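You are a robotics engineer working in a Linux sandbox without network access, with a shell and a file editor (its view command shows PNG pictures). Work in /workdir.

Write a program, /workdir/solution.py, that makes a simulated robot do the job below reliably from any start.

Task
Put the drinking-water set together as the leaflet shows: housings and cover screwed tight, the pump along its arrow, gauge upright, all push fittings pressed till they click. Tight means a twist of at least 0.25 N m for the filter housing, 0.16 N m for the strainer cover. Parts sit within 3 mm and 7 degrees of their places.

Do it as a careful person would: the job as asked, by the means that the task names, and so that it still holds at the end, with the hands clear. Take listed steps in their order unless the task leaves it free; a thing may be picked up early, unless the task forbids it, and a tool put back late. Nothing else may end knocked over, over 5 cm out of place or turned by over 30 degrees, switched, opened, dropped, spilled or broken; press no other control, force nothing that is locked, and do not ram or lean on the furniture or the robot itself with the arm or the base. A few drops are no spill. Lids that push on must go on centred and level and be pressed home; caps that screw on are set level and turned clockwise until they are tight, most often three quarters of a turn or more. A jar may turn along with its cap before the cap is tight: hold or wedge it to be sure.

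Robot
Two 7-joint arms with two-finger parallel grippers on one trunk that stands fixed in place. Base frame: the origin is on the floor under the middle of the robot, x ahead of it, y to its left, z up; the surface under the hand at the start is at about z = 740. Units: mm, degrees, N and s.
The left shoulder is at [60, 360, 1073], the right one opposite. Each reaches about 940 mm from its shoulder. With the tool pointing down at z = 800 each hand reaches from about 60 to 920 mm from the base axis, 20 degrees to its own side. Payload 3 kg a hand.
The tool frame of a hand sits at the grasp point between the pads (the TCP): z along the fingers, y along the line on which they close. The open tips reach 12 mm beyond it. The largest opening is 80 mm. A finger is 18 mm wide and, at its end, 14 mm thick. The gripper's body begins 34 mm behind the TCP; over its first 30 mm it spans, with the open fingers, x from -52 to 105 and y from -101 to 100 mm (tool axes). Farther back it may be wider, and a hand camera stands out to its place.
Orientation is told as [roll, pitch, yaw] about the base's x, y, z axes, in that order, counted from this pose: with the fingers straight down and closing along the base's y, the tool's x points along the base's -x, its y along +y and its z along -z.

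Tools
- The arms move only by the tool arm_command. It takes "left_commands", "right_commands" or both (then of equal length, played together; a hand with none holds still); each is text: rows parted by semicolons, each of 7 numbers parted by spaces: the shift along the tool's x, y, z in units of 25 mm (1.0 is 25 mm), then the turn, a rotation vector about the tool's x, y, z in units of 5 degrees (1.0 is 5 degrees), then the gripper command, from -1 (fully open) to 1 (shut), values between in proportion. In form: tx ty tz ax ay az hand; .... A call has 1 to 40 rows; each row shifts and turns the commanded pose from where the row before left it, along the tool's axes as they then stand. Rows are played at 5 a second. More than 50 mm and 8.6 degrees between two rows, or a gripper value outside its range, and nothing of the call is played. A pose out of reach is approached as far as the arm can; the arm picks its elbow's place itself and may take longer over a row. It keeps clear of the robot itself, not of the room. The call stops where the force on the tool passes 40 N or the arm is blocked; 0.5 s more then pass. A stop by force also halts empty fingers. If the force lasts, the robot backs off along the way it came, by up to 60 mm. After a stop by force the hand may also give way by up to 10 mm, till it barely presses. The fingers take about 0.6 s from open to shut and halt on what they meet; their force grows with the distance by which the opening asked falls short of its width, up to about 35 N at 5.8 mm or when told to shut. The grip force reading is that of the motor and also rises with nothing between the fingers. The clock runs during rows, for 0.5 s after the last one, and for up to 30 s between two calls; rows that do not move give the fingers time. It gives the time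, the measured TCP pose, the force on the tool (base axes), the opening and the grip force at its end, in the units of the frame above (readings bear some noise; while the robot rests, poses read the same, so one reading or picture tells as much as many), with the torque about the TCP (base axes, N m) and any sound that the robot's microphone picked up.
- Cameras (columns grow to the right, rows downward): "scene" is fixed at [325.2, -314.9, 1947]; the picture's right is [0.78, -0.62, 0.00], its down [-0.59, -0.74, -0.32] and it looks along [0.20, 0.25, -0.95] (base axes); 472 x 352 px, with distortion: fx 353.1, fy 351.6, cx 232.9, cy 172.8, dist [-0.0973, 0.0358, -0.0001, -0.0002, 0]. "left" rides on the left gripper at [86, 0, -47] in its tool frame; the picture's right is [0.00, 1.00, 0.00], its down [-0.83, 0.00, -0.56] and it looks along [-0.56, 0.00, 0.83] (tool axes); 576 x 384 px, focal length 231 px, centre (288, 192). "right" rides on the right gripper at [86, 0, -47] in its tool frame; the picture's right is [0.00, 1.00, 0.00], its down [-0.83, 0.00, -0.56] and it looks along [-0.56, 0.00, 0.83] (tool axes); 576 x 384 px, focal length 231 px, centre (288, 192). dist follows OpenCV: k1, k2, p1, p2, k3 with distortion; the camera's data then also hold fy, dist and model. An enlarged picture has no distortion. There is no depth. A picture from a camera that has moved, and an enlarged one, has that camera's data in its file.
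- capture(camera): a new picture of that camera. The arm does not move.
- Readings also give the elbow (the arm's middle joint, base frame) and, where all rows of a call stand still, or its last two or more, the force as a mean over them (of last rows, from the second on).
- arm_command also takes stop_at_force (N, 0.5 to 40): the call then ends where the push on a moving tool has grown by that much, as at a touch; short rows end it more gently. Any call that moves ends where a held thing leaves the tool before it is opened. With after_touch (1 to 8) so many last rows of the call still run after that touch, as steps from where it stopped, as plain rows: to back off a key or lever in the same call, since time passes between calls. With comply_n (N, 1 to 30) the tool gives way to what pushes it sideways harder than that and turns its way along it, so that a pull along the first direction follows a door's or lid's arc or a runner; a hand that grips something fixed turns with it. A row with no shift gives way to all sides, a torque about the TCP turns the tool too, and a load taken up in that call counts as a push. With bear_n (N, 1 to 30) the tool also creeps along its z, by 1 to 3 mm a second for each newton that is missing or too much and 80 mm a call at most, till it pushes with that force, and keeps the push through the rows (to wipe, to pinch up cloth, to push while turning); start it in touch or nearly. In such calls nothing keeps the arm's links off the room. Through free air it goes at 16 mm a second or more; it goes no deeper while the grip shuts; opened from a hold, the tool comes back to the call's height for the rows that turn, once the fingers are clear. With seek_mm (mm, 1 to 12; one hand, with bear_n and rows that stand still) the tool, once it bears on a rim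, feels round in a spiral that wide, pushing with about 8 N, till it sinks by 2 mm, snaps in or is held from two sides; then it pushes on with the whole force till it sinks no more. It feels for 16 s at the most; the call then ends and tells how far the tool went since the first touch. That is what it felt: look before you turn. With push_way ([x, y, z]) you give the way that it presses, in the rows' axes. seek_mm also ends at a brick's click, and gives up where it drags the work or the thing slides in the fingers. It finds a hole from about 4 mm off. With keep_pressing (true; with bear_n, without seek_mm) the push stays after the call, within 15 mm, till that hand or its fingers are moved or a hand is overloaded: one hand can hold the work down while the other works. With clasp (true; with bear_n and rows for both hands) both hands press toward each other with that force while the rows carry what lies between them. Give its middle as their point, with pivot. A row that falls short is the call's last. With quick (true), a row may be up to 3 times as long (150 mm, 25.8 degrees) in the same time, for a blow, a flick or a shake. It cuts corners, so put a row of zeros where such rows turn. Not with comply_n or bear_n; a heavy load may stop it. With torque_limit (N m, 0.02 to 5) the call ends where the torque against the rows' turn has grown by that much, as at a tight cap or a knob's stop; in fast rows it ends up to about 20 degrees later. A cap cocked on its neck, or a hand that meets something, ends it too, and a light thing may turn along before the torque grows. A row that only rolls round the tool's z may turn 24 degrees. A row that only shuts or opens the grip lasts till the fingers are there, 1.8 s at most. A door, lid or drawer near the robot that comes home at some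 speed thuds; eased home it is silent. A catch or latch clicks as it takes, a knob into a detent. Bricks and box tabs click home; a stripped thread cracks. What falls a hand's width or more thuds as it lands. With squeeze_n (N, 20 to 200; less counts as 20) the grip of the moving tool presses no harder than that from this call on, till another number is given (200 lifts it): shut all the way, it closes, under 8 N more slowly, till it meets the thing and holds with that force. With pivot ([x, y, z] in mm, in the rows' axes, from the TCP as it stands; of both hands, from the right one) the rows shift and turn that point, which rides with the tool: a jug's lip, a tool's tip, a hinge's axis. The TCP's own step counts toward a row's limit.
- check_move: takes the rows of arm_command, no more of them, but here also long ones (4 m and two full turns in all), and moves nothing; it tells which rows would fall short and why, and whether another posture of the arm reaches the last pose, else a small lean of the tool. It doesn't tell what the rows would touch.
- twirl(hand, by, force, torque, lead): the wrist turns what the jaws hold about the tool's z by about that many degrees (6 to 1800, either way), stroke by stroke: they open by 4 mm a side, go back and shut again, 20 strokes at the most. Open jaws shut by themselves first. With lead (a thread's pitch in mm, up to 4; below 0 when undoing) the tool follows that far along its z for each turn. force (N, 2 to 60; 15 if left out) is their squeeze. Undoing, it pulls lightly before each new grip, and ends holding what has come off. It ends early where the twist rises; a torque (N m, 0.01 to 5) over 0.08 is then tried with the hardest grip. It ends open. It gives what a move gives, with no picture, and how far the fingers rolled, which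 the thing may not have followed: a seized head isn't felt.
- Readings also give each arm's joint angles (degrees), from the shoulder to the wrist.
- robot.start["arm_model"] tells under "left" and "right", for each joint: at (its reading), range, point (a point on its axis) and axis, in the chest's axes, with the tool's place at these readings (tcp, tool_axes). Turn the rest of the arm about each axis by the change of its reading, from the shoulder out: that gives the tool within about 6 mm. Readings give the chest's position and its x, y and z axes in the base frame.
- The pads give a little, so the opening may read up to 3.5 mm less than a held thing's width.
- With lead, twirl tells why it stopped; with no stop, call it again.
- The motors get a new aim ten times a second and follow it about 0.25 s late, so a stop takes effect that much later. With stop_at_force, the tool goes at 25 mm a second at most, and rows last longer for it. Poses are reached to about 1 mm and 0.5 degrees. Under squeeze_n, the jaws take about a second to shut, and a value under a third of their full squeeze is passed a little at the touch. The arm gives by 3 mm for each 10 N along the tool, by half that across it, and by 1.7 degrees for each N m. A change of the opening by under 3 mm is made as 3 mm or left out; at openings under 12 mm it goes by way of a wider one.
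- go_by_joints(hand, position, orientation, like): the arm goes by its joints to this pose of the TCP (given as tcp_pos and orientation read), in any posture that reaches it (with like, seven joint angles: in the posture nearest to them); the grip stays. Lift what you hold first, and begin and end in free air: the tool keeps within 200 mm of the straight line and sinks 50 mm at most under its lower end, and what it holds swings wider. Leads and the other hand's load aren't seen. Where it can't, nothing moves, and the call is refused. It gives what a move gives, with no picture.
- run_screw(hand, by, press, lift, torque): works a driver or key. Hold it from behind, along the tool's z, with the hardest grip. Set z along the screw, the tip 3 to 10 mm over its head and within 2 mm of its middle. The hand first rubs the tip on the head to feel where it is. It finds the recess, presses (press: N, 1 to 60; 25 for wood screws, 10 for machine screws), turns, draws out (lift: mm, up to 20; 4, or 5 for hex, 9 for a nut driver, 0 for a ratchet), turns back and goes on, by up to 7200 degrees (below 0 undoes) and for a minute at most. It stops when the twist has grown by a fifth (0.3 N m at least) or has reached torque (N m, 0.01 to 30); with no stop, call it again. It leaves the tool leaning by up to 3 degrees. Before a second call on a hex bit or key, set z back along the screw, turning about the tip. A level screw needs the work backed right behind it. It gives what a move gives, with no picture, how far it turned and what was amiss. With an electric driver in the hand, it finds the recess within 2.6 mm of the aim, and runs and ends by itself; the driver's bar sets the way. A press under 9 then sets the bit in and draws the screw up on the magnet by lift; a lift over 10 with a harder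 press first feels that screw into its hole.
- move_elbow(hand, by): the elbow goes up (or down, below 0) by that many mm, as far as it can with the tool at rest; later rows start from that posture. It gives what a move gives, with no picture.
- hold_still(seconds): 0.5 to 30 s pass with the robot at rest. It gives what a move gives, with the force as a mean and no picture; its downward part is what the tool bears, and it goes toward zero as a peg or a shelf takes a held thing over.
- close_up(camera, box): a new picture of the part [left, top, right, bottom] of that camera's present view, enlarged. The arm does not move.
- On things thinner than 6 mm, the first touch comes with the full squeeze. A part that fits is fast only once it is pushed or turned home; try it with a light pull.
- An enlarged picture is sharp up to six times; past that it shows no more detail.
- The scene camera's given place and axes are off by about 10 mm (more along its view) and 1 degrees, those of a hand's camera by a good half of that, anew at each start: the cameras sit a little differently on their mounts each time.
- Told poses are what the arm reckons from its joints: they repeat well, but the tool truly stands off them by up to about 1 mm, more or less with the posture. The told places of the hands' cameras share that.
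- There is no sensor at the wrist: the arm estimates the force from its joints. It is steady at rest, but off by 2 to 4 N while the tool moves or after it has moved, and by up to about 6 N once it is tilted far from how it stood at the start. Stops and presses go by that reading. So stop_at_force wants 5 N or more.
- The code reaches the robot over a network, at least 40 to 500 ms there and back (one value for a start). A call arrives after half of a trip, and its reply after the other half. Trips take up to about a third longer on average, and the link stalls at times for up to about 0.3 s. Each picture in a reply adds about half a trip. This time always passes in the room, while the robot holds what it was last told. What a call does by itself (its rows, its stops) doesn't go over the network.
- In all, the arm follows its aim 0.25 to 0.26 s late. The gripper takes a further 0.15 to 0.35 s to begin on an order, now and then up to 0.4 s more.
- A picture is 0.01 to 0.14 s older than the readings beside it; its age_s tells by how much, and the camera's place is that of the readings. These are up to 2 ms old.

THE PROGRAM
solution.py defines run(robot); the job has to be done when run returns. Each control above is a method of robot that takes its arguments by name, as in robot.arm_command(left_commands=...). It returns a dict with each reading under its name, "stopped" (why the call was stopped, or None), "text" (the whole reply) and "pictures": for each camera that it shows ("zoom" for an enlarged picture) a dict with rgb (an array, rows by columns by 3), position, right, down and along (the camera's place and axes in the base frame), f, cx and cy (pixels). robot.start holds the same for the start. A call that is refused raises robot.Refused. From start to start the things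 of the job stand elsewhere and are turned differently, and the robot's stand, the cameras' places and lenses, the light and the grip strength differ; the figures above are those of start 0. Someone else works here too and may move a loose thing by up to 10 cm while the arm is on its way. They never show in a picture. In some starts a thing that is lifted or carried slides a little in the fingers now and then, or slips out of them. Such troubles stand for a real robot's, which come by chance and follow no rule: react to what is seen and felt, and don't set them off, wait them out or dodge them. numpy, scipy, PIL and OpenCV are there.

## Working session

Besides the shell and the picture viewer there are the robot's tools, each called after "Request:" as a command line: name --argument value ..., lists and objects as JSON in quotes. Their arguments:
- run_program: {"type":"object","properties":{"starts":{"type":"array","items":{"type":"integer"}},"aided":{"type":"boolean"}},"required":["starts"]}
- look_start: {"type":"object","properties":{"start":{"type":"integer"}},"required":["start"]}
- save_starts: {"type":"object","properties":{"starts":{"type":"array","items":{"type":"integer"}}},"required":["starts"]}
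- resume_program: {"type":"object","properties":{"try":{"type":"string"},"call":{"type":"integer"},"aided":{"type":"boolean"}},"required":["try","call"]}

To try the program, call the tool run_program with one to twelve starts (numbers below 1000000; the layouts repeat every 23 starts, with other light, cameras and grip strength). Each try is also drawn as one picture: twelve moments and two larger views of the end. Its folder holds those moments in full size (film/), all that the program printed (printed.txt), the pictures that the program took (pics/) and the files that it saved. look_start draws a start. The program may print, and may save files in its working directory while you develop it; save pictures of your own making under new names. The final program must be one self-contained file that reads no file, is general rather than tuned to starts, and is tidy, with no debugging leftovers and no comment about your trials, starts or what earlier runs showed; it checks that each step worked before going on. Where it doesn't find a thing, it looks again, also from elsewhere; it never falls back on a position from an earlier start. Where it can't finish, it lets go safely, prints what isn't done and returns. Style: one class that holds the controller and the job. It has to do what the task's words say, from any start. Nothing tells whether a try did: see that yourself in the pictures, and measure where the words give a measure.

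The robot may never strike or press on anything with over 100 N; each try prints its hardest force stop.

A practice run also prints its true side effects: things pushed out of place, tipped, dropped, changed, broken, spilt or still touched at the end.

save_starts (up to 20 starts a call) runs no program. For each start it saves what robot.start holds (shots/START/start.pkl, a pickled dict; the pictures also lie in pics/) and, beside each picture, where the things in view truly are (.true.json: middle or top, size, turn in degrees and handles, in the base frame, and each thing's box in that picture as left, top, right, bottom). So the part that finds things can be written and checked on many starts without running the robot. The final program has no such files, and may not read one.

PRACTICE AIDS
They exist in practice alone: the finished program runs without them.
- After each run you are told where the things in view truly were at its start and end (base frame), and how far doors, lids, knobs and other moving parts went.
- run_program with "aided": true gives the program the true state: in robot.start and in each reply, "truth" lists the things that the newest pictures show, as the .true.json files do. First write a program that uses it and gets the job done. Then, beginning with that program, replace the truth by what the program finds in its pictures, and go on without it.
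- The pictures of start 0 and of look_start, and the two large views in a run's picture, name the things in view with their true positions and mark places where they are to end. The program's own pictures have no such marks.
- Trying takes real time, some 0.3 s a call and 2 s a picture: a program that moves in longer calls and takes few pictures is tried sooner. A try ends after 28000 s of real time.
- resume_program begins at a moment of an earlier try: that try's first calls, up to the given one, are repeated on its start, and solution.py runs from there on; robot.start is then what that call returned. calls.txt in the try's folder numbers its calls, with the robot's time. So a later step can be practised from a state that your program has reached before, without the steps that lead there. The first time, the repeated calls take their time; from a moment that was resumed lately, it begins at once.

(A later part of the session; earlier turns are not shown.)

```bash
cd /workdir && sed -n 290,540p src/70_job.py
```

```text
    def shove(self, push):
        tool = self.approach(push, push.opening)
        if tool is not None:
            tool = pose(np.append(tool[:2, 3], push.tool[2, 3]), push.tool[:3, :3])
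            self.line(shifted(tool, 60 * Z))
            self.line(tool, 5, stop_at_force=10)
            if self.tool()[2, 3] < tool[2, 3] + 3:
                way = push.end[:3, 3] - push.tool[:3, 3]
                self.line(shifted(self.tool(), way), 4, stop_at_force=14)
                self.line(shifted(self.tool(), -4 * unit(way)))
                push.thing.frame = push.target
            self.line(shifted(self.tool(), 70 * Z))
            self.seek(push.thing)

    def take(self, leg):
        """Picks a thing up; tells whether it is held."""
        thing, hold = leg.thing, leg.hold
        tool = self.approach(leg, hold.opening)
        if tool is None:
            return False
        self.line(backed_off(tool))
        self.settle(backed_off(tool))
        for _ in range(2):
            if not self.line(tool, 5, stop_at_force=9):
                self.settle(tool)
                break
        if is_near(tool, self.tool(), 3, 3):
            self.jaws(hold.width if thing.sort is RING else 0.0, squeeze_n=thing.sort.squeeze)
            if abs(self.read("grip_width") - hold.width + 1) < 4.5:
                grip = hold.frame @ pose((inverse(tool) @ self.tool())[:3, 3] * (1, 0, 1))
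                self.held = Record(thing=thing, grip=grip, width=self.read("grip_width"))
                self.line(backed_off(self.tool(), 15), 5)
                return True
            self.jaws(hold.opening)
        thing.doubts[leg.mode] += 3
        self.line(backed_off(self.tool()))
        return False

    def check_hold(self, reach):
        """Corrects how the held thing sits in the fingers; gives the view, or None if the thing is gone."""
        thing, tool = self.held.thing, self.tool()
        sort, thing.frame = thing.sort, tool @ inverse(self.held.grip)
        if self.read("grip_width") < self.held.width - 6:
            return None
        view = self.zoom(carry(thing.frame, sort.shape.middle) - reach / 2 * Z, 1.15 * sort.shape.reach + reach / 2 + 8, thing)
        squash = np.diag([1, self.held.width / (2 * sort.solids[0].half[0]) if sort is RING else 1, 1, 1])
        firm, slid = (fit_part([view], sort, thing.frame @ squash, spread, spans, axes=tool[:3, :3], pivot=tool[:3, 3], guesses=guesses)
                      for spread, spans, guesses in (((1.2, 0.7, 1.2, 0.5, 1, 0.5), (3, 2, 1.5), 100), ((6, 0.7, 6, 1, 8, 1), (14, 6, 3, 1.5), 2000)))
        fit = slid if slid.score > firm.score + 0.06 else firm
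        if fit.score > sort.plain:
            thing.frame = fit.frame @ inverse(squash)
            self.held.grip = inverse(thing.frame) @ tool
        return view if fit.score > sort.plain or sort is not RING else None

    def replan_held(self, leg, lay):
        sort = leg.thing.sort
        holds = [Record(**{**vars(leg.hold), "frame": self.held.grip})] + sort.holds
        starting = np.where(np.arange(2 * len(holds)) == len(holds) * list(SIDES).index(self.hand), 0, np.inf)
        new = plan_leg(self.others(leg.thing), sort, holds, starting, self.goal_of(leg.step), lay)
        if new is None:
            raise RuntimeError(f"the {sort.name} sits badly in the fingers")
        leg.hold, leg.last, leg.target = new.hold, new.last, new.target

    def bring(self, leg):
        """Carries a thing to its place or to a spot on the table; tells whether it is at its place."""
        thing, step, misses = leg.thing, leg.step, 0
        if not self.take(leg):
            return False
        for _ in range(8):
            hover = step.entry + 8 - step.release if leg.last else 20
            self.go(shifted(leg.target @ self.held.grip, hover * Z))
            view = self.check_hold(25)
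            if view is None:
                print(f"the {thing.sort.name} has slipped out")
                self.held = None
                self.seek(thing)
                return False
            if not is_near(leg.hold.frame, self.held.grip, 5, 5):
                self.replan_held(leg, not leg.last)
                continue
            target = leg.target
            if leg.last:
                target = self.sight_seat(view, step, thing) @ inverse(self.plates["right"]) @ target
            if self.lower(target @ self.held.grip, hover, misses) or not leg.last:
                self.let_go(leg.hold.release)
                thing.frame = target
                return leg.last and self.is_seated(thing, step)
            self.line(shifted(target @ self.held.grip, hover * Z), 8)
            misses += 1
            if misses == 3:
                thing.doubts[leg.mode] += 6
                self.replan_held(leg, True)
        raise RuntimeError(f"the {thing.sort.name} can't be put down")

    def lower(self, tool, hover, feel):
        """Sets the held thing straight down; with feel, it feels round for the way in. Tells whether it got down."""
        self.settle(shifted(tool, hover * Z))
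        if hover > 40 and not self.line(shifted(tool, 14 * Z), 4, stop_at_force=8):
            self.settle(shifted(tool, 14 * Z))
        for attempt in range(2):
            if attempt and feel:
                self.play(np.zeros((2, 6)), bear_n=8, seek_mm=4, push_way=(-self.tool()[2, :3]).tolist())
            self.line(shifted(self.tool(), (tool[2, 3] - 3 - self.tool()[2, 3]) * Z), 2, stop_at_force=7)
            if self.tool()[2, 3] < tool[2, 3] + 3:
                return True
        return False

    def let_go(self, opening):
        self.jaws(opening)
        self.held = None
        self.line(backed_off(self.tool()), 12)
        self.line(shifted(self.tool(), 25 * Z))

    def is_seated(self, thing, step):
        """Looks whether a part that was let go sits at its place."""
        if step.finish == "screw":
            return True
        thing.frame = seat = shifted(thing.frame, (step.seat + (step.finish == "press") - step.release) * Z)
        if not self.measure(thing, (1.5, 1.5, 1.5, 1, 1, 2)):
            self.seek(thing)
            return False
        return is_near(seat, thing.frame, 4, 5)

    def screw(self, thing, step):
        """Turns a housing or the cover down, stroke by stroke, till it is tight; tells whether it is."""
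        hold = thing.sort.holds[0]
        opening, yaws = hold.width + 18.0, np.arange(0, 360, 10)
        tools = self.goal_of(step, step.seat) @ pose(axes=about(2, yaws)) @ hold.frame
        free = headroom(height_maps(self.others(thing), filled=thing)[:1], hand_points(tools, opening))[0] > 0
        arcs = np.array([np.abs(wrap(yaws[~free] - yaw)).min(initial=110) - 10 for yaw in yaws])
        seventh = np.array([posture(hand, tools).joints[:, 6] for hand in SIDES])
        arcs = np.minimum(arcs, np.minimum(seventh - LIMITS[0, 6], LIMITS[1, 6] - seventh) - 35)
        number = self.go_to_best(tools, opening, self.others(thing), np.where(arcs >= 20, -arcs / 15, np.inf), above=55)
        arc = arcs[list(SIDES).index(self.hand), number]
        plate = self.sight_seat(self.zoom(carry(self.plates[self.hand], (*step.at, 20)), 110, thing), step, thing)
        start = shifted(plate @ inverse(self.plates["right"]) @ tools[number] @ pose(axes=turn(-arc * Z)), (step.release - step.seat) * Z)
        self.line(shifted(start, 40 * Z))
        self.line(start, 5, stop_at_force=9)
        turned = 0.0
        while turned < 1900 and is_near(start, self.tool(), 4, 3):
            self.settle(start)
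            stopped = self.call("twirl", hand=self.hand, by=float(2 * arc), force=30, torque=step.torque, lead=THREAD_PITCH)
            turned += self.now.get("fingers rolled", 0)
            self.openings[self.hand] = float(self.read("grip_width"))
            if stopped:
                break
            start[2, 3] = max(tools[0, 2, 3], start[2, 3] - THREAD_PITCH * arc / 180)
            self.play(np.tile([0, 0, 0, 0, 0, -2 * arc / 50], (10, 1)))
            self.line(start)
        tight = "torque asked" in str(self.now["stopped"]) and turned > 700
        self.line(shifted(self.tool(), 55 * Z), 15)
        return tight

    def press(self, thing, step):
        """Presses a fitting home with the shut fingertips; tells whether it clicked."""
        leans = [np.eye(3)] + [turn(tilt * axis) for tilt in (6, 12, 20) for axis in (X, -X, Y, -Y)]
        axes = np.array([turn(yaw * Z) @ DOWN @ lean for yaw in range(0, 360, 15) for lean in leans])
        tilts = angle_between(axes[:, :, 2], -Z)
        for point in thing.sort.presses * 2:
            if self.clicks:
                break
            top = carry(self.goal_of(step, step.seat), point)
            tools = pose(top - 12.3 * axes[:, :, 2], axes)
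            clear = headroom(height_maps([thing])[:1], hand_points(shifted(tools, 9 * Z), 0))[0] > 0
            tool = tools[self.go_to_best(tools, 0.0, self.others(thing), np.where(clear, tilts / 6, np.inf), above=20)]
            plate = self.sight_seat(self.zoom(top - 25 * Z, 70, thing), step, thing)
            tool = plate @ inverse(self.plates["right"]) @ tool
            self.settle(shifted(tool, 15 * Z))
            self.line(shifted(tool, -4 * Z), 2, stop_at_force=6)
            for force in (16, 24, 30):
                if not self.clicks:
                    self.play(np.zeros((8, 6)), bear_n=force, push_way=(-self.tool()[2, :3]).tolist())
            self.line(shifted(self.tool(), 25 * Z), 10)
        return self.clicks > 0

    # ------------------------------------------------------------ the job

    def carry_out(self, move):
        """Makes a move; after a mishap the hand is emptied and lifted."""
        try:
            return move.act(move)
        except RuntimeError as mishap:
            print(mishap)
            if self.held:
                self.set_down()
            self.line(shifted(self.tool(), 40 * Z))
            return False

    def set_down(self):
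        """Puts the held thing on the table as it is."""
        thing, axes = self.held.thing, (self.tool() @ inverse(self.held.grip))[:3, :3]
        spots = lay_poses(height_maps(self.others(thing)), thing.sort)
        tools = np.array([resting(thing.sort.shape, axes, spot[:3, 3], TABLE) for spot in spots]) @ self.held.grip
        only = np.array([[0.0 if hand == self.hand else np.inf] for hand in SIDES])
        tool = tools[self.go_to_best(tools, self.openings[self.hand], self.others(thing), only, above=20)]
        self.lower(tool, 20, False)
        thing.frame = self.tool() @ inverse(self.held.grip)
        self.let_go(min(80.0, float(self.read("grip_width")) + 20))

    def clear_the_back(self):
        """Brings forward the parts that the growing set would shut in."""
        fixed = [thing for thing in self.others() if not thing.loose]
        for thing in sorted((thing for thing in self.others() if thing.loose), key=lambda thing: -thing.sort.shape.reach):
            step = last_step(thing.sort)
            for _ in range(7):
                if thing.lost or pick_cost(fixed + self.built_before(step), thing) < min(pick_cost(fixed, thing), 20) + 3:
                    break
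                move = self.next_move([thing], step, lay=True)
                if move is None:
                    break
                self.carry_out(move)

    def mount(self, step):
        """Does one step of the leaflet; tells whether it is done."""
        for _ in range(14):
            things = [thing for thing in self.things if thing.sort is step.sort and thing.loose]
            if all(thing.lost for thing in things):
                self.seek(things[0])
            move = self.next_move([thing for thing in things if not thing.lost], step)
            if move is None:
                return False
            self.clicks = 0
            if self.carry_out(move):
                done = step.finish is None or getattr(self, step.finish)(move.thing, step)
                move.thing.frame, move.thing.loose = self.goal_of(step, step.seat), False
                return done
        return False

    def run(self):
        undone = list(STEPS)
        try:
            self.survey()
            self.clear_the_back()
            for step in STEPS:
                if self.mount(step):
                    undone = [other for other in undone if other is not step]
                    print(f"{step.sort.name}: in place")
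            self.go(PARKS[self.hand])
        except (RuntimeError, self.robot.Refused) as trouble:
            print(f"stopped: {trouble}")
        print("not done: " + ", ".join(step.sort.name for step in undone) if undone else "the set is together")


def run(robot):
    Assembler(robot).run()
```

```bash
cd /workdir && cat src/30_fit.py src/40_find.py
```

```text
# ---------------------------------------------------------------- fitting shapes to edges

TONES = np.array([[0.30, 0.59, 0.11], [0.9, -0.75, -0.15], [-0.3, -0.6, 0.9]], np.float32)


def make_view(picture, mount):
    """A picture with its camera's pose, corrected by the mount's error."""
    axes = np.array([picture["right"], picture["down"], picture["along"]]).T
    told = pose(picture["position"], Rotation.from_matrix(axes).as_matrix())
    rgb = np.asarray(picture["rgb"], np.float32)
    return Record(told=told, camera=told @ mount, f=picture["f"], centre=np.array([picture["cx"], picture["cy"]]) - 0.5,
                  rgb=rgb, tones=cv2.GaussianBlur(rgb @ TONES.T, (0, 0), 0.7), blockers=[])


def pixels(view, points, camera=None):
    camera = view.camera if camera is None else camera
    local = (points - camera[:3, 3]) @ camera[:3, :3]
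    return view.centre + view.f * local[..., :2] / np.maximum(local[..., 2:], 1)


def on_level(view, spots, height):
    """Where the rays through pixels meet a level."""
    spots = (np.asarray(spots, float) - view.centre) / view.f
    rays = np.concatenate([spots, np.ones_like(spots[..., :1])], -1) @ view.camera[:3, :3].T
    eye = view.camera[:3, 3]
    return eye + rays * (height - eye[2]) / np.minimum(rays[..., 2:], -1e-3)


def in_picture(view, spots, border=3):
    return np.all((spots > border) & (spots < np.array(view.rgb.shape[1::-1]) - 1 - border), -1)


def blocked(view, points):
    """Which points lie behind one of the view's blockers (solids and their pose)."""
    result = np.zeros(len(points), bool)
    for solids, frame in view.blockers:
        back = inverse(frame)
        result |= hidden(solids, carry(back, points), carry(back, view.camera[:3, 3]))
    return result


def seen_edges(view, model, frame):
    """The visible edge points of a shape at a pose, with their pixels and normals in the picture."""
    eye = carry(inverse(frame), view.camera[:3, 3])
    points, tangents = outline(model, eye)
    spots = pixels(view, carry(frame, points))
    along = pixels(view, carry(frame, points + 0.1 * tangents)) - spots
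    scale = view.f / norm(points - eye)
    keep = in_picture(view, spots) & (norm(along) > 0.03 * scale)
    if not model.clear:
        keep[keep] = ~hidden(model.solids, points[keep], eye)
    keep[keep] = ~blocked(view, carry(frame, points[keep]))
    return Record(points=points[keep], spots=spots[keep], normals=unit(along[keep])[:, ::-1] * (1, -1),
                  scale=view.f / norm(model.middle - eye), keep=keep)


def find_steps(view, edges, span, contrast):
    """For each edge point the offsets (mm) and weights of the clearest colour steps along its normal."""
    stride = max(0.5, span * edges.scale / 40)
    offsets = np.arange(-span * edges.scale - 3 * stride - 2, span * edges.scale + 3 * stride + 2, stride)
    line = edges.spots[:, None] + offsets[:, None] * edges.normals[:, None]
    profile = 0
    for side in (-2, -1, 0, 1, 2):
        grid = (line + side * max(0.7, stride) * edges.normals[:, None, ::-1] * (1, -1)).astype(np.float32)
        profile = profile + cv2.remap(view.tones, grid, None, cv2.INTER_LINEAR, borderMode=cv2.BORDER_REPLICATE) / 5
    gap = max(1, int(round(1 / stride)))
    slope = norm(profile[:, 2 * gap:] - profile[:, :-2 * gap])
    before, here, after = slope[:, :-2], slope[:, 1:-1], slope[:, 2:]
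    peaks = np.where((here > before) & (here >= after), here, 0)
    fine = 0.5 * (before - after) / np.minimum(before - 2 * here + after, -1e-6)
    places = (offsets[gap + 1:-gap - 1] + stride * np.clip(fine, -1, 1)) / edges.scale
    best = np.argsort(-peaks, 1)[:, :5]
    strength = np.take_along_axis(peaks, best, 1)
    return np.take_along_axis(places, best, 1), strength ** 2 / (strength ** 2 + contrast ** 2)


def agreement(places, weights, offsets, width):
    return weights * np.exp(-0.5 * ((places - offsets[..., None]) / width) ** 2)


def fit_edges(views, model, arrange, spread, spans=(6, 3, 1.5), contrast=12.0, guesses=300, start=None):
    """Finds the parameters at which a shape's edges lie on colour steps in all views.

    arrange(parameters, view) gives the shape's pose and the camera's; the parameters are expected
    within their spread of zero. Returns them, their uncertainty and the share of edges that agree.
    """
    spread = np.asarray(spread, float)
    values, random = np.zeros(len(spread)) if start is None else start, np.random.default_rng(0)
    result = Record(values=values, doubt=np.diag(spread ** 2), score=0.0, count=0)
    for stage, span in enumerate(spans):
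        rates, places, weights, floor = [], [], [], []
        for view in views:
            frame, camera = arrange(values, view)
            edges = seen_edges(Record(**{**vars(view), "camera": camera}), model, frame)
            if len(edges.points) < 4:
                continue
            columns = []
            for step in np.diag(spread):
                frame, camera = arrange(values + 1e-3 * step, view)
                moved = pixels(view, carry(frame, edges.points), camera) - edges.spots
                columns.append((moved * edges.normals).sum(1) / edges.scale * 1e3)
            found = find_steps(view, edges, span, contrast)
            rates.append(np.array(columns).T)
            places.append(found[0])
            weights.append(found[1])
            floor.append(np.full(len(edges.points), 0.5 / edges.scale))
        if not rates:
            return result
        rates, places, weights, floor = (np.concatenate(x) for x in (rates, places, weights, floor))
        so_far, change = values / spread, np.zeros(len(spread))
        if stage == 0 and guesses:
            trials = random.normal(size=(guesses, len(spread))) * random.uniform(0, 1.3, (guesses, 1))
            some = slice(None, None, max(1, len(rates) // 400))
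            marks = agreement(places[some], weights[some], trials @ rates[some].T, span / 5).max(2).mean(1)
            change = trials[np.argmax(marks - 0.004 * (trials ** 2).sum(1))]
        for width in np.geomspace(span / 4, span / 8, 8):
            width = np.hypot(width, floor)
            likely = agreement(places, weights, rates @ change, width[:, None])
            share = likely / (likely.sum(1, keepdims=True) + 0.25)
            trust = 0.15 / width ** 2
            matrix = rates.T @ (rates * (trust * share.sum(1))[:, None]) + np.eye(len(spread))
            change = np.linalg.solve(matrix, rates.T @ (trust * (share * places).sum(1)) - so_far)
        values = values + change * spread
        score = agreement(places, weights, rates @ change, np.hypot(0.3, floor)[:, None]).max(1).mean()
        result = Record(values=values, doubt=np.linalg.inv(matrix) * np.outer(spread, spread), score=score, count=len(rates))
    return result


def fit_pose(views, model, frame, spread, axes=None, pivot=None, **options):
    """Fits a shape's pose near a guess; spread is for shifts and turns along the axes, about the pivot."""
    spread = np.maximum(np.asarray(spread, float), 1e-3)
    about = pose(carry(frame, model.middle) if pivot is None else pivot, np.eye(3) if axes is None else axes)
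    local = inverse(about) @ frame
    result = fit_edges(views, model, lambda values, view: (about @ nudge(values) @ local, view.camera), spread, **options)
    result.frame = about @ nudge(result.values) @ local
    return result


# ---------------------------------------------------------------- finding things

def plan_view(view, height, low, high, step):
    """The picture as laid on a level, rows along x and columns along y; where it is valid; the points."""
    xs, ys = (np.arange(a, b, step) for a, b in zip(low, high))
    points = np.stack([*np.meshgrid(xs, ys, indexing="ij"), np.full((len(xs), len(ys)), height)], -1)
    spots = pixels(view, points).astype(np.float32)
    valid = in_picture(view, spots) & (cv2.remap(covered(view), spots, None, cv2.INTER_NEAREST) == 0)
    return cv2.remap(view.rgb, spots, None, cv2.INTER_LINEAR), valid, points


def fill(image, spots, value):
    spots = np.clip(spots, -4000, 4000)
    cv2.fillConvexPoly(image, cv2.convexHull(np.round(spots * 8).astype(np.int32)), value, shift=3)


def covered(view):
    """The pixels that the view's blockers cover."""
    mask = np.zeros(view.rgb.shape[:2], np.uint8)
    for solids, frame in view.blockers:
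        for solid in solids:
            fill(mask, pixels(view, carry(frame, solid.corners)), 1)
    return mask


def find_plate(view):
    """A first guess of the plate's pose, from its pale outline and the dark frame of its tray."""
    step = 3.0
    plan, valid, points = plan_view(view, PLATE_TOP, (380, -480), (960, 420), step)
    pale = np.where(valid, np.log(plan.min(2) + 20), np.nan)
    grid = np.stack([*np.meshgrid(*[np.arange(-75, 76) * step] * 2, indexing="ij"), np.zeros((151, 151))], -1)
    rises = {(axis, sign): cv2.dilate(np.clip(np.nan_to_num(np.roll(pale, sign, axis) - np.roll(pale, -sign, axis)), 0, 0.15), np.ones((4, 4)))
             for axis in (0, 1) for sign in (-1, 1)}
    best, frame = 0.0, None
    for yaw in range(-16, 17, 2):
        score = 0
        for centre, half in (((0, 0), PLATE.solids[0].half[:2]), ((FRONT, 0), (23, 44))):
            local = (grid @ turn(yaw * Z))[..., :2] - centre
            for (axis, sign), rise in rises.items():
                line = (np.abs(sign * local[..., axis] - half[axis]) < step / 2) & (np.abs(local[..., 1 - axis]) < half[1 - axis])
                score = score + cv2.filter2D(rise, -1, np.float32(line) / line.sum(), borderType=cv2.BORDER_CONSTANT)
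        if score.max() > best:
            best, frame = score.max(), pose(points.reshape(-1, 3)[score.argmax()], turn(yaw * Z))
    return frame


MOUNT_SPREAD = np.array([7, 7, 7, 0.6, 0.6, 0.6])


def calibrate(views, plate):
    """The plate's pose and the error of a camera's mount, from views of the plate from several sides."""
    fits = [fit_pose([view], PLATE, plate, (10, 10, 6, 0.7, 0.7, 1.2), spans=(20, 10, 5, 3), guesses=1500) for view in views]
    good = [(view, fit) for view, fit in zip(views, fits) if fit.score > 0.42]
    if len(good) < 3:
        return None

    def arrange(values, view):
        return plate @ nudge(values[:6]), view.told @ nudge(values[6:])

    def misses(values):
        gaps = [carry(inverse(arrange(values, view)[1]) @ arrange(values, view)[0], PLATE.hull[:8])
                - carry(inverse(view.camera) @ fit.frame, PLATE.hull[:8]) for view, fit in good]
        return np.r_[np.ravel(gaps) / 2, values / spread]

    spread = np.r_[20, 20, 0.5, 0.1, 0.1, 3, MOUNT_SPREAD]
    rough = least_squares(misses, np.zeros(12)).x
    fit = fit_edges([view for view, _ in good], PLATE, arrange, spread, spans=(4, 3, 2), start=rough, guesses=0)
    return Record(plate=plate @ nudge(fit.values[:6]), mount=nudge(fit.values[6:]), score=fit.score, values=fit.values, doubt=fit.doubt)


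def resting(model, axes, middle, level):
    """The pose of a shape with these axes that rests on a level, its middle over a point."""
    place = np.append(middle[:2] - (axes @ model.middle)[:2], level - (model.hull @ axes[2]).min())
    return pose(place, axes)


def ramp(values, low, high):
    return np.clip((values - low) / (high - low), 0, 1)


COLOURS = ["grey", "red", "orange", "wood", "blue", "green", "white", "black", "clear", "paper"]


def paint(view, bench):
    """Gives a view, for each pixel, how much it is of each colour (-1 to 1), judged against the bare table."""
    logs = np.log(cv2.GaussianBlur(view.rgb, (0, 0), 0.8) + 8)
    tones = np.stack([logs.mean(2), logs[..., 0] - logs[..., 1], logs[..., 2] - logs[..., 1]], -1)
    small = cv2.resize(tones, None, fx=0.125, fy=0.125, interpolation=cv2.INTER_NEAREST)
    grid = np.stack(np.meshgrid(*(np.arange(n) * 8 for n in small.shape[1::-1])), -1)
    ground = on_level(view, grid, TABLE)[..., :2]
    over = np.all((ground > bench[0]) & (ground < bench[1]), -1)
    view.free = (cv2.resize(np.uint8(over), tones.shape[1::-1], interpolation=cv2.INTER_NEAREST) > 0) & (covered(view) == 0)
    bare, u, v = view.free[::8, ::8], *np.moveaxis(grid / grid[-1, -1] * 2 - 1, -1, 0)
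    terms = np.stack([u ** i * v ** j for i in range(5) for j in range(5 - i)], -1)
    table = usual = np.median(small[bare] if bare.sum() > 20 else small.reshape(-1, 3), 0)
    for leeway in (3, 2, 1.5, 1, 1, 1, 1):
        weight = (bare * np.exp(-(((small - table) / (0.2, 0.03, 0.04) / leeway) ** 2).sum(-1)))[..., None]
        weighted = (terms * weight).reshape(-1, terms.shape[-1]).T
        smooth = usual + terms @ np.linalg.solve(weighted @ terms.reshape(weighted.T.shape) + 0.1 * np.eye(len(weighted)),
                                                 weighted @ (small - usual).reshape(-1, 3))
        table = smooth + cv2.GaussianBlur((small - smooth) * weight, (0, 0), 6) / (cv2.GaussianBlur(weight, (0, 0), 6)[..., None] + 0.02)
    light, a, b = np.moveaxis(tones - cv2.resize(table, tones.shape[1::-1]), -1, 0)
    vivid = np.hypot(a, b)
    red = ramp(a + 1.5 * b, 0.15, 0.4) * ramp(a, 0.3, 0.55)
    teal = cv2.GaussianBlur(np.clip(-a - 0.25 * np.maximum(b, 0), -0.02, 0.08), (0, 0), 1.5)
    streaks = cv2.GaussianBlur(np.abs(light - cv2.GaussianBlur(light, (0, 0), 2)), (0, 0), 2)
    teal += np.clip(streaks - 1.3 * np.percentile(streaks, 30), 0, 0.012) * ramp(teal, -0.002, 0.006)
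    shares = [0.5 + 0 * a, red, ramp(a, 0.2, 0.42) * ramp(-b, 0.15, 0.35) * (1 - red), ramp(a, 0.09, 0.17) * ramp(-b, 0.15, 0.25) * (1 - red),
              ramp(b - a, 0.3, 0.55) * ramp(-a, 0.05, 0.2) * ramp(b, 0.1, 0.25), ramp(-a, 0.12, 0.25) * ramp(-b, 0.12, 0.25),
              ramp(light, 0.05, 0.28) * ramp(vivid, 0.2, 0.12), ramp(-light, 0.25, 0.5) * ramp(vivid, 0.55, 0.35),
              ramp(teal, 0.008, 0.03) * ramp(np.abs(light), 0.6, 0.4) * ramp(vivid, 0.35, 0.25),
              ramp(a - b, 0.04, 0.1) * ramp(vivid, 0.35, 0.25)]
    view.colours = np.float32(np.stack(shares) * 2 - 1)


def render(view, model, frame, size, corner=(0, 0), scale=1.0):
    """The number of the colour that a shape shows in each pixel of a part of the picture; 255 beside it."""
    image = np.full(size[::-1], 255, np.uint8)
    eye = carry(inverse(frame), view.camera[:3, 3])
    for i in np.argsort([-norm(solid.centre - eye) for solid in model.solids]):
        marks = [mark for mark in model.marks if mark.bearer == i and (eye[2] - mark.corners[0, 2]) * mark.facing > 0]
        for face in [model.solids[i]] + marks:
            colour = face.colour.replace("pale", "grey" if abs(frame[2, 2]) > 0.5 else "white")
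            fill(image, (pixels(view, carry(frame, face.corners)) - corner) * scale, COLOURS.index(colour))
    return image


def evidence(views, model, frame):
    """How far the colours speak for a shape at a pose: in mm2 of its seen area, and as a share of that area."""
    gains, areas = 0.0, 0.0
    for view in views:
        spots = pixels(view, carry(frame, model.hull))
        scale = view.f / max((carry(frame, model.middle) - view.camera[:3, 3]) @ view.camera[:3, 2], 30)
        border = int(min(2 + 4 * scale, 25))
        low = np.maximum(spots.min(0).astype(int) - border, 0)
        high = np.minimum(spots.max(0).astype(int) + border + 1, view.rgb.shape[1::-1])
        window = slice(low[1], high[1]), slice(low[0], high[0])
        if np.any(high - low < 4) or not view.free[window].any():
            continue
        labels, free = render(view, model, frame, high - low, low), view.free[window]
        inside = np.uint8(labels < 255)
        counts = np.bincount((labels * inside).ravel(), minlength=len(COLOURS))
        counts[0] = 0
        if not counts.any():
            continue
        colours = view.colours[(slice(None), *window)]
        weights = (np.minimum(np.sqrt(counts.max() / np.maximum(counts, 1)), 3) * (counts > 0))[labels * inside] * free
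        around = (cv2.dilate(inside, np.ones((2 * border - 1,) * 2)) > cv2.dilate(inside, np.ones((3, 3)))) & free
        gain = (np.take_along_axis(colours, (labels * inside)[None], 0)[0] * weights).sum()
        gains += (gain - 0.7 * np.maximum(colours[counts > 0].max(0)[around], 0).sum()) / max(scale, 1.0) ** 2
        areas += weights.sum() / max(scale, 1.0) ** 2
    return Record(gain=gains, share=gains / (areas + 0.1 * model.reach ** 2))


def top_points(model, axes):
    """Points on the upper side of a resting shape, counted from its middle's foot, and their colours."""
    frame = resting(model, axes, np.zeros(2), 0)
    above = Record(camera=pose(1e4 * Z, DOWN), f=1e4, centre=np.array([150.0, 150.0]))
    labels = render(above, model, frame, (300, 300))
    inner = (cv2.erode(labels, np.ones((3, 3))) == cv2.dilate(labels, np.ones((3, 3)))) & (labels > 0) & (labels < 255)
    spots = np.random.default_rng(0).permutation(np.argwhere(inner))[:40]
    columns = on_level(above, spots[:, ::-1], 0)[:, None] + np.arange(120, 0, -1)[:, None] * Z
    first = np.argmax(distance_to(model.solids, carry(inverse(frame), columns)) < 0.5, 1)
    return columns[np.arange(len(spots)), first], labels[tuple(spots.T)]


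def search(views, sort, rests, level, area, count=5):
    """Poses at which the views' colours speak for a thing of that sort, the likeliest first."""
    step, model = 3.0, sort.shape
    grid = np.stack(np.meshgrid(*(np.arange(a, b, step) for a, b in zip(*area)), indexing="ij"), -1)
    rim_width = int(model.reach / step) + 2
    layers = {}

    def layer(colour, height):
        if (colour, height) not in layers:
            total, seen = 0, 0
            for view in views:
                spots = np.float32(pixels(view, np.dstack([grid, np.full(grid.shape[:2], level + height)])))
                free = cv2.remap(np.float32(view.free), spots, None, cv2.INTER_NEAREST)
                total, seen = total + free * cv2.remap(view.colours[colour], spots, None, cv2.INTER_LINEAR), seen + free
            layers[colour, height] = np.pad(total / np.maximum(seen, 1), rim_width)
        return layers[colour, height]

    guesses = []
    for rest in rests:
        points, labels = top_points(model, rest)
        heights = np.round(points[:, 2] / 5) * 5
        repeats = sort.spins if abs(rest[2, 2]) > 0.99 else 1
        yaws = np.arange(0, 360 / repeats, np.clip(500 / model.reach, 3, 15))
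        scores = []
        for yaw in yaws:
            shifts = np.round(points @ turn(-yaw * Z) / step).astype(int) + rim_width
            scores.append(sum(layer(label, height)[i:i + grid.shape[0], j:j + grid.shape[1]]
                              for (i, j, _), label, height in zip(shifts, labels, heights)) / len(points))
        best, which = np.max(scores, 0), np.argmax(scores, 0)
        for _ in range(3 * count):
            cell = np.unravel_index(best.argmax(), best.shape)
            if best[cell] < 0.05:
                break
            for back in (0, 180)[:1 + (repeats == 1)]:
                guesses.append(resting(model, turn((yaws[which[cell]] + back) * Z) @ rest, grid[cell], level))
            best[norm(grid - grid[cell]) < 0.6 * model.reach] = -1
    marks = np.array([evidence(views, model, frame).share for frame in guesses])
    found = [climb(views, model, guesses[i]) for i in np.argsort(-marks)[:count + 1]]
    return sorted((hit for hit in found if hit.share > 0.1), key=lambda hit: -hit.share)


def climb(views, model, frame):
    """Shifts and turns a resting pose for as long as its colours fit better."""
    best = evidence(views, model, frame)
    for size in (5.0, 2.0):
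        for stride in np.diag([size, size, 0, 0, 0, 60 * size / model.reach])[[0, 1, 5] * 2]:
            for way in (stride, -stride):
                for _ in range(8):
                    about = pose(carry(frame, model.middle))
                    moved = about @ nudge(way) @ inverse(about) @ frame
                    mark = evidence(views, model, moved)
                    if mark.gain <= best.gain + 1:
                        break
                    frame, best = moved, mark
    return Record(frame=frame, **vars(best))


def fit_part(views, sort, frame, spread, spans=(5, 2.5, 1.5), **options):
    return fit_pose(views, sort.shape, frame, spread, spans=spans, contrast=5 if sort.shape.clear else 12, **options)


def twins(sort, frame):
    """A pose and those that are easily taken for it."""
    middle = pose(sort.shape.middle)
    swap = X if sort.shape.clear else Z if sort is PUMP else None
    return [frame] + ([] if swap is None else [frame @ middle @ pose(axes=turn(180 * swap)) @ inverse(middle)])


def face_label(view, frame):
    """A gauge's pose, turned to where the blue label shows on its dial."""
    ring = np.array([circle(radius, (0, 0, 39), count=120) for radius in (11.5, 12.7, 14)])
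    red, _, blue = cv2.remap(view.rgb, np.float32(pixels(view, carry(frame, ring))), None, cv2.INTER_LINEAR).mean(0).T
    blueness = np.maximum(blue - red - np.median(blue - red) - 10, 0) ** 2
    return frame @ pose(axes=turn(heading(-blueness @ ring[1]) * Z)) if blueness.sum() > 1000 else frame


def match(views, sort, rests, level, area):
    """The pose that colours and edges speak for most, and whether it is beyond doubt; None if nothing fits."""
    hits = search(views, sort, rests, level, area)[:4]
    for hit in hits:
        fit = max((fit_part(views, sort, frame, (3, 3, 0.3, 0.2, 0.2, 5), (6, 3), guesses=100)
                   for frame in twins(sort, hit.frame)[:1 + sort.shape.clear]), key=lambda fit: fit.score)
        hit.frame, hit.score = fit.frame, fit.score
        hit.sure = hit.score > 0.2 and hit.share > 0.45 if sort.shape.clear else hit.score > 0.31
    return max(hits, key=lambda hit: hit.share + 1.5 * hit.score, default=None)


def find_leaflet(views, plate):
    """The leaflet's pose; it leans somewhere behind the plate."""
    guesses = [plate @ pose((x, y, TABLE - PLATE_TOP), LEAFLET.rests[0]) for x in range(120, 360, 40) for y in range(-240, 241, 60)]
    best = max(guesses, key=lambda frame: evidence(views, LEAFLET.shape, frame).gain)
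    return fit_part(views, LEAFLET, climb(views, LEAFLET.shape, best).frame, (6, 6, 0.1, 0.1, 0.1, 2), (12, 6, 3))


def set_aside(views, solids, frame):
    """Keeps the pixels of a known thing out of later searches."""
    for view in views:
        mask = np.zeros(view.free.shape, np.uint8)
        for solid in solids:
            fill(mask, pixels(view, carry(frame, solid.corners)), 1)
        view.free &= cv2.dilate(mask, np.ones((3, 3))) == 0
```

```bash
cd /workdir && cat dev/trace.py dev/mk.py dev/sim.py dev/fm.py dev/ed.py; cat /tmp/q4.py
```

```text
# ---------------- dev tracing
import time as _time, pickle as _pickle, traceback as _tb
np.set_printoptions(precision=1, suppress=True, linewidth=220)
_D = [0]
_N = [0]
_PIC = [0]
def _f(fr):
    if fr is None: return 'None'
    return '%s ax%s yaw%.0f' % (fr[:3, 3], np.round(fr[:3, 2] * 100), heading(fr[:3, 0]))
def _desc(t): return '%d%s%s' % (round(angle_between(t[:3, 2], -Z)), '' if abs(t[2, 0]) < .05 else 'h' if t[2, 0] > 0 else 'l', 'r' if abs(t[2, 1]) > .1 else '')
def _p(*a): print('  ' * _D[0] + ' '.join(str(x) for x in a), flush=True)
def _wrap(name, before=None, after=None):
    old = getattr(Assembler, name)
    def new(s, *a, **k):
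        if before: _p('>', name, 't=%.0f c=%d' % (s.now['time'], _N[0]), before(s, *a, **k))
        _D[0] += 1
        try: r = old(s, *a, **k)
        finally: _D[0] -= 1
        if after: _p('<', name, after(s, r, *a, **k))
        return r
    setattr(Assembler, name, new)
_oldcall = Assembler.call
def _call(s, control, **k):
    _N[0] += 1
    try: r = _oldcall(s, control, **k)
    except s.robot.Refused as e:
        _p('REFUSED', control, e); raise
    o = {a: b for a, b in k.items() if not a.endswith('commands') and a not in ('position', 'orientation', 'like', 'hand')}
    if r or s.now.get('heard') or control == 'twirl' or 'bear_n' in o or 'squeeze_n' in o:
        _p('.', control, o, 'c=%d' % _N[0], 'tcp', s.read('tcp_pos'), 'F', s.read('force'), 'w', s.read('grip_width'), 'heard', s.now.get('heard'), 'rolled', s.now.get('fingers rolled'), 'STOP', r and r.split(': ')[-1][:48])
    return r
Assembler.call = _call
_oldview = Assembler.view_of
def _view(s, p):
    _N[0] += 1; _PIC[0] += 1
    return _oldview(s, p)
Assembler.view_of = _view
_LOUD = [0]
_oldfit = fit_pose
_FITS = []
def fit_pose(views, model, frame, spread, **k):
    r = _oldfit(views, model, frame, spread, **k)
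    if _LOUD[0]:
        _p('fit pic%d' % _PIC[0], 'plate' if model is PLATE else '', 'score %.2f n%d' % (r.score, r.count), r.values)
        v = views[0]
        im = np.clip(v.rgb[:, :, ::-1], 0, 255).astype('u1').copy()
        for q in seen_edges(v, model, r.frame).spots: cv2.circle(im, tuple((q * 8).round().astype(int).tolist()), 5, (0, 255, 255), -1, cv2.LINE_AA, 3)
        _FITS.append(1); cv2.imwrite('f%03d_%d.jpg' % (_PIC[0], len(_FITS)), im, [1, 80])
    return r
def _loud(name):
    old = getattr(Assembler, name)
    def new(s, *a, **k):
        _LOUD[0] += 1
        try: return old(s, *a, **k)
        finally: _LOUD[0] -= 1
    setattr(Assembler, name, new)
for _n in ('measure', 'sight_seat', 'check_hold'): _loud(_n)
def _state(s):
    return dict(mounts=s.mounts, plates=s.plates, bench=s.bench, hand=s.hand, openings=s.openings, things=[(t.sort.name, t.frame, t.lost, t.loose) for t in s.things])
def _save(s, *a, **k):
    _pickle.dump(_state(s), open('state%04d.pkl' % _N[0], 'wb')); return ''
_wrap('survey', lambda s: '', lambda s, r: _save(s) + str({h: (s.mounts[h][:3, 3], turn_of(s.mounts[h][:3, :3]), _f(s.plates[h])) for h in SIDES}) + ''.join('\n    %s %s' % (t.sort.name, _f(t.frame)) for t in s.things))
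_wrap('mount', lambda s, st: _save(s) + '%d %s' % (st.number, st.sort.name), lambda s, r, st: r)
_wrap('bring', lambda s, l: '%s %s %s>%s mode %d cost %.1f last %s from %s to %s' % (l.thing.sort.name, l.hand, _desc(l.tool), _desc(l.target @ l.hold.frame), l.mode, l.cost, l.last, _f(l.thing.frame), _f(l.target)), lambda s, r, l: r)
_wrap('shove', lambda s, p: '%s %s %s open %d by %s' % (p.thing.sort.name, p.hand, _desc(p.tool), p.opening, (p.target - p.thing.frame)[:3, 3]), lambda s, r, p: _f(p.thing.frame))
_wrap('take', None, lambda s, r, l: '%s %s w %s' % (r, _f(l.thing.frame), s.read('grip_width')))
_wrap('seek', lambda s, t: t.sort.name, lambda s, r, t: '%s %s' % (t.lost, _f(t.frame)))
_wrap('lower', None, lambda s, r, tool, *a: '%s off %s F %s' % (r, (s.tool() - tool)[:3, 3], s.read('force')))
_wrap('is_seated', None, lambda s, r, t, st: '%s %s' % (r, carry(inverse(s.goal_of(st, st.seat, s.plates[s.hand])), t.frame[:3, 3])))
_wrap('replan_held', lambda s, l, lay: 'grip off %s %s' % ((s.held.grip - l.hold.frame)[:3, 3], turn_of(l.hold.frame[:3, :3].T @ s.held.grip[:3, :3])), lambda s, r, l, lay: l.last)
_wrap('screw', lambda s, *a: '', lambda s, r, *a: r)
_wrap('press', lambda s, *a: '', lambda s, r, *a: r)
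_wrap('look_round', lambda s, p, *a: p)
_oldmatch = match
def match(views, sort, *a):
    h = _oldmatch(views, sort, *a)
    _p('match', sort.name, h and '%.2f %.2f %s %s' % (h.share, h.score, h.sure, _f(h.frame)))
    return h
_oldcal = calibrate
def calibrate(v, p):
    r = _oldcal(v, p); _p('calibrate', len(v), r and (r.score, r.values, np.sqrt(np.diag(r.doubt)))); return r
_KINDS = {k.name: k for k in [BASE, LEAFLET] + SEARCH_ORDER}
def run(robot):
    s = Assembler(robot)
    try:
        if RESUME:
            st = _pickle.loads(bytes.fromhex(RESUME))
            def survey():
                s.mounts, s.plates, s.bench, s.hand, s.openings, s.floor = st['mounts'], st['plates'], st['bench'], st['hand'], st['openings'], TABLE
                for name, fr, lost, loose in st['things']:
                    s.note(_KINDS[name], fr); s.things[-1].lost, s.things[-1].loose = lost, loose
            s.survey = survey
            _N[0] = st['calls']
            if st['first']: s.clear_the_back = lambda: None
        else: st = dict(first=0)
        old = s.mount
        s.mount = lambda step: old(step) if st['first'] <= step.number < UNTIL else step.number == UNTIL and _save(s) or True
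        if 'experiment' in globals(): s.survey(); experiment(s)
        else: s.run()
    except Exception:
        print(_tb.format_exc())
    print('cpu %.0f calls %d' % (_time.process_time(), _N[0]))
"""mk.py [rundir call] [--until N] : builds a traced solution.py (optionally resuming from a saved state)"""
import sys,glob,pickle,re,os,py_compile
a=sys.argv[1:]; until=99
if '--until' in a: i=a.index('--until'); until=int(a[i+1]); del a[i:i+2]
res=''; exp=''
if '--exp' in a: i=a.index('--exp'); exp=open(a[i+1]).read(); del a[i:i+2]
if a:
    d=glob.glob('/workdir/runs/%s*'%a[0])[0]; st=pickle.load(open(glob.glob(d+'/**/state%04d.pkl'%int(a[1]),recursive=True)[0],'rb')); st['calls']=int(a[1])
    st['first']=sum(1 for n,f,l,loose in st['things'] if not loose)-4
    for h in ('mounts','plates'): st[h]={k:v.tolist() for k,v in st[h].items()}
    res=pickle.dumps(st,protocol=2) and None
    import numpy as np
    for h in ('mounts','plates'): st[h]={k:np.array(v) for k,v in st[h].items()}
    res=pickle.dumps(st).hex()
src=''.join(open(f).read() for f in sorted(glob.glob('/workdir/src/*.py')))
open('/workdir/solution.py','w').write(src+open('/workdir/dev/trace.py').read()+'RESUME=%r\nUNTIL=%d\n'%(res,until)+exp)
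py_compile.compile('/workdir/solution.py',doraise=True)
import sys; sys.path.insert(0,'/workdir/dev')
from lib import *
K={k.name:k for k in [BASE,LEAFLET,BOARD,RING,RACK,PUMP,*CARTRIDGES,LINK,*TAILS,GAUGE,MESH,HOUSING,COVER]}
def desc(t): return '%d%s%s'%(round(angle_between(t[:3,2],-Z)),'' if abs(t[2,0])<.05 else 'h' if t[2,0]>0 else 'l','r' if abs(t[2,1])>.1 else '')
def nm(s): return s.name[:2]+s.name.split()[-1][:2]
class S(Assembler):
    out=''
    def bring(s,l):
        sk=angle_between((l.tool@inverse(l.hold.frame))[:3,2],l.thing.frame[:3,2]); s.out+=' skew%.0f'%sk if sk>2 else ''; s.hand=l.hand; l.thing.frame=l.target
        if l.cost>4.5 or not l.last: s.out+=' %s:%s%s>%s(%.0f)%s'%(nm(l.thing.sort),l.hand[0].upper(),desc(l.tool),desc(l.target@l.hold.frame),l.cost,'.'*int(l.last))
        return l.last
    def shove(s,p):
        s.out+=' PUSH %s %s%s o%d %s(%.0f)'%(nm(p.thing.sort),p.hand[0].upper(),desc(p.tool),p.opening,(p.target-p.thing.frame)[:2,3].round(),p.cost); p.thing.frame=p.target
    def screw(s,*a): return True
    press=screw
for n in sys.argv[1:]:
    t0=time.time(); s=S(Record(start={})); F=pickle.load(open('/workdir/dev/found/%s.pkl'%n,'rb'))
    for name,f in F: s.note(K[name],f)
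    s.plates={h:dict(F)['base plate'] for h in SIDES}; s.floor=TABLE; s.clear_the_back(); s.out+=' ||'
    for st in STEPS:
        if not s.mount(st):
            th=[x for x in s.things if x.sort is st.sort and x.loose][0]; s.out+=' FAIL %s%s'%(nm(th.sort),th.frame[:2,3].round()); th.loose=False; th.frame=s.goal_of(st,st.seat)
    print(n,'%.0fs'%(time.time()-t0),s.out,flush=True)
"""fm.py RUN picnumbers... : montage of the last (or all with 'a') fit overlays for those pictures"""
import sys,glob,cv2,numpy as np
d=glob.glob('/workdir/runs/%s*'%sys.argv[1])[0]; ims=[]
for a in sys.argv[2:]:
    n=int(a.split('.')[0].rstrip('a')); fs=sorted(glob.glob(d+'/f%03d_*.jpg'%n),key=lambda f:int(f.split('_')[-1][:-4]))
    for f in (fs if a.endswith('a') else [fs[int(a.split('.')[1])]] if '.' in a else fs[:1]):
        im=cv2.resize(cv2.imread(f),(576,384)); cv2.putText(im,f.split('/')[-1][:-4],(5,18),0,.6,(255,255,255),2); ims.append(im)
c=min(len(ims),2 if len(ims)<=4 else 3)
while len(ims)%c: ims.append(ims[0]*0)
m=np.vstack([np.hstack(ims[i:i+c]) for i in range(0,len(ims),c)])
if c==3: m=cv2.resize(m,None,fx=.8,fy=.8,interpolation=cv2.INTER_AREA)
cv2.imwrite('/tmp/m.png',m)
def sub(f,a,b,n=1):
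    import glob
    f=glob.glob('/workdir/src/%s*'%f)[0]; s=open(f).read(); assert a in s,(f,a); open(f,'w').write(s.replace(a,b,n))
import sys; sys.path.insert(0,'/workdir/dev')
from lib import *
K={k.name:k for k in [BASE,LEAFLET]+SEARCH_ORDER}
rng=np.random.default_rng(0)
F=pickle.load(open('/workdir/dev/found/3.pkl','rb')); T=[Record(sort=K[a],frame=f) for a,f in F]
fixed=T[:3]+[T[6]]; maps=height_maps(fixed); th=T[19]; th.frame=shifted(th.frame,(5,1,.7)); own=height_maps([th],floor=0)[:1]
for lim in (40,33,28):
        LIMITS[0,3]=lim
        N=200000; h=rng.uniform(12,97,N); lean=rng.uniform(25,155,N); roll=rng.uniform(-35,35,N); skew=rng.uniform(-30,30,N); off=rng.uniform(3,9,N); flip=rng.integers(0,2,N)*180; side=rng.uniform(-8,8,N); op=rng.uniform(64,80,N)
        ax=th.frame[:3,2]; B=pose(th.frame[:3,3],np.c_[-Z,np.cross(ax,-Z),ax])
        tools=B@pose(h[:,None]*Z,about(2,roll))@pose(-off[:,None]*X+side[:,None]*Y,about(1,-lean)@DOWN@about(2,flip))
        tools[:,:3,:3]=about(2,skew)@tools[:,:3,:3]
        ok=norm(tools[:,:3,3]-207*tools[:,:3,2]-SHOULDERS['right'])<805; idx=np.flatnonzero(ok)
        c=tool_costs(maps,tools[idx],55,op[idx]).min(0); idx=idx[np.isfinite(c)]; c=c[np.isfinite(c)]
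        res=[]
        for i,cc in zip(idx,c):
            d=distance_to(th.sort.solids,carry(inverse(th.frame),hand_points(tools[i][None],op[i])[0])).min()
            if d>1.5: res.append((abs(skew[i])/10+abs(roll[i])/10+off[i]/4+abs(side[i])/4,d,i))
        print('lim',lim,len(idx),len(res))
        for cc,d,i in sorted(res)[:6]: print('     %.1f gap%.1f h%.0f lean%.0f roll%.0f skew%.0f off%.0f side%.0f op%.0f flip%d'%(cc,d,h[i],lean[i],roll[i],skew[i],off[i],side[i],op[i],flip[i]),posture('right',tools[i]).joints[0].round())
```

```bash
cd /workdir && python3 dev/mk.py && cat dev/lib.py && ls dev dev/found
```

```text
import glob,json,os,sys,time,pickle
_src=''.join(open(f).read() for f in sorted(glob.glob('/workdir/src/*.py')))
open('/tmp/_built.py','w').write(_src)
exec(compile(_src,'/tmp/_built.py','exec'))
np.set_printoptions(precision=2,suppress=True,linewidth=200)
def load(f):
    d=json.load(open(f[:-4]+'.json')); d={k:np.array(v) if isinstance(v,list) else v for k,v in d.items()}
    d['rgb']=cv2.imread(f)[:,:,::-1].copy(); return d
def overlay(view,items,scale=1,gain=1.0):
    im=cv2.resize(np.clip(view.rgb[:,:,::-1]*gain,0,255).astype('u1'),None,fx=scale,fy=scale,interpolation=cv2.INTER_CUBIC)
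    for m,fr in items:
        e=seen_edges(view,m,fr)
        for s in e.spots: cv2.circle(im,tuple((((s+.5)*scale-.5)*8).round().astype(int).tolist()),6,(0,255,255),-1,cv2.LINE_AA,3)
    return im
def mont(ims,cols,out='/tmp/m.png',scale=1.0):
    ims=[cv2.imread(i) if isinstance(i,str) else i for i in ims]
    h,w=ims[0].shape[:2]
    ims=[cv2.resize(i,(int(w*scale),int(h*scale)),interpolation=cv2.INTER_AREA if scale<1 else cv2.INTER_CUBIC) for i in ims]
    while len(ims)%cols: ims.append(ims[0]*0)
    cv2.imwrite(out,np.vstack([np.hstack(ims[i:i+cols]) for i in range(0,len(ims),cols)]))
def fit_dims(views,build,dims,frame,spread,viewspread=(.5,.5,.5,.1,.1,.1),spans=(4,3,2,1.5,1.2,1),sd=1.5,contrast=12,mountspread=None,fixed=()):
    """dev: fit dimensions, pose, per-view errors"""
    names=[k for k in dims if k not in fixed]; dims=dict(dims); d0=dict(dims); n=len(names)
    groups={}
    gi=[groups.setdefault(tuple(v.told[:3,3].round(-1)),len(groups)) for v in views]
    G=len(groups); x=np.zeros(n+12+6*G)
    sp=np.r_[[sd]*n,np.maximum(spread,1e-3),mountspread or [1e-3]*6,list(viewspread)*G]
    base=[v.camera.copy() for v in views]
    def cam(x,i): return base[i]@nudge(x[n+6:n+12])@nudge(x[n+12+6*gi[i]:n+18+6*gi[i]])
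    def fr(x): return shifted(pose(frame[:3,3],turn(x[n+3:n+6])@frame[:3,:3]),x[n:n+3])
    def mk(x): return build(Record(**{**d0,**{k:d0[k]+x[j] for j,k in enumerate(names)}}))
    for span in spans:
        m=mk(x); ms=[]
        for j in range(n):
            y=x.copy(); y[j]+=1e-4; ms.append(mk(y))
        R=[];Pl=[];W=[];F=[]
        for i,v in enumerate(views):
            v.camera=cam(x,i); f=fr(x); e=seen_edges(v,m,f)
            if len(e.points)<4: continue
            J=np.zeros((len(e.points),len(x))); eye=carry(inverse(f),v.camera[:3,3])
            for j in range(n):
                p=outline(ms[j],eye)[0]
                if len(p)==len(e.keep): J[:,j]=((pixels(v,carry(f,p[e.keep]))-e.spots)*e.normals).sum(1)/e.scale*1e4
            for j in list(range(n,n+12))+list(range(n+12+6*gi[i],n+18+6*gi[i])):
                y=x.copy(); y[j]+=1e-4
                J[:,j]=((pixels(v,carry(fr(y),e.points),cam(y,i))-e.spots)*e.normals).sum(1)/e.scale*1e4
            a,b=find_steps(v,e,span,contrast); R.append(J*sp);Pl.append(a);W.append(b);F.append(np.full(len(a),.5/e.scale))
        R,Pl,W,F=(np.concatenate(q) for q in (R,Pl,W,F)); ch=np.zeros(len(x))
        for w in np.geomspace(span/3,span/6,8):
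            w=np.hypot(w,F); l=agreement(Pl,W,R@ch,w[:,None]); s=l/(l.sum(1,keepdims=True)+.25); t=.3/w**2
            M=R.T@(R*(t*s.sum(1))[:,None])+np.eye(len(x)); ch=np.linalg.solve(M,R.T@(t*(s*Pl).sum(1))-x/sp)
        x=x+ch*sp
    for i,v in enumerate(views): v.camera=cam(x,i)
    sdv=np.sqrt(np.diag(np.linalg.inv(M)))*sp
    print(', '.join('%s=%.2f(%.2f)'%(k,d0[k]+x[j],sdv[j]) for j,k in enumerate(names)))
    print('pose',fr(x)[:3,3],turn_of(fr(x)[:3,:3]),'mount',x[n+6:n+12],'view rms',x[n+12:].reshape(-1,6).std(0),'score',l.max(1).mean())
    return mk(x),fr(x)
def dataset(D):
    d=json.load(open(D+'/data.json')); V={}; Zs=[]
    for l in d['log']:
        v=make_view(load(D+'/'+l['file']+'.png'),np.eye(4)); v.hand=l['hand']; v.tool=np.array(l['tool']); v.blockers=[(finger_solids(80,12),v.tool)]; v.log=l
        if l['kind']=='full': V[l['hand'],l['pose']]=v
        else: Zs.append(v)
    return V,Zs,d['things']
RUNS=sorted(os.path.dirname(r) for r in glob.glob('/workdir/runs/0[01]*_start*/data.json'))
dev:
ba.py
base.py
cal.pkl
e1.py
e2.py
ed.py
exp_base.py
fm.py
found
gt.pkl
lib.py
mk.py
mk.sh
mont.py
sim.py
trace.py

dev/found:
1.pkl
12.pkl
13.pkl
18.pkl
2.pkl
20.pkl
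22.pkl
3.pkl
5.pkl
6.pkl
7.pkl
```

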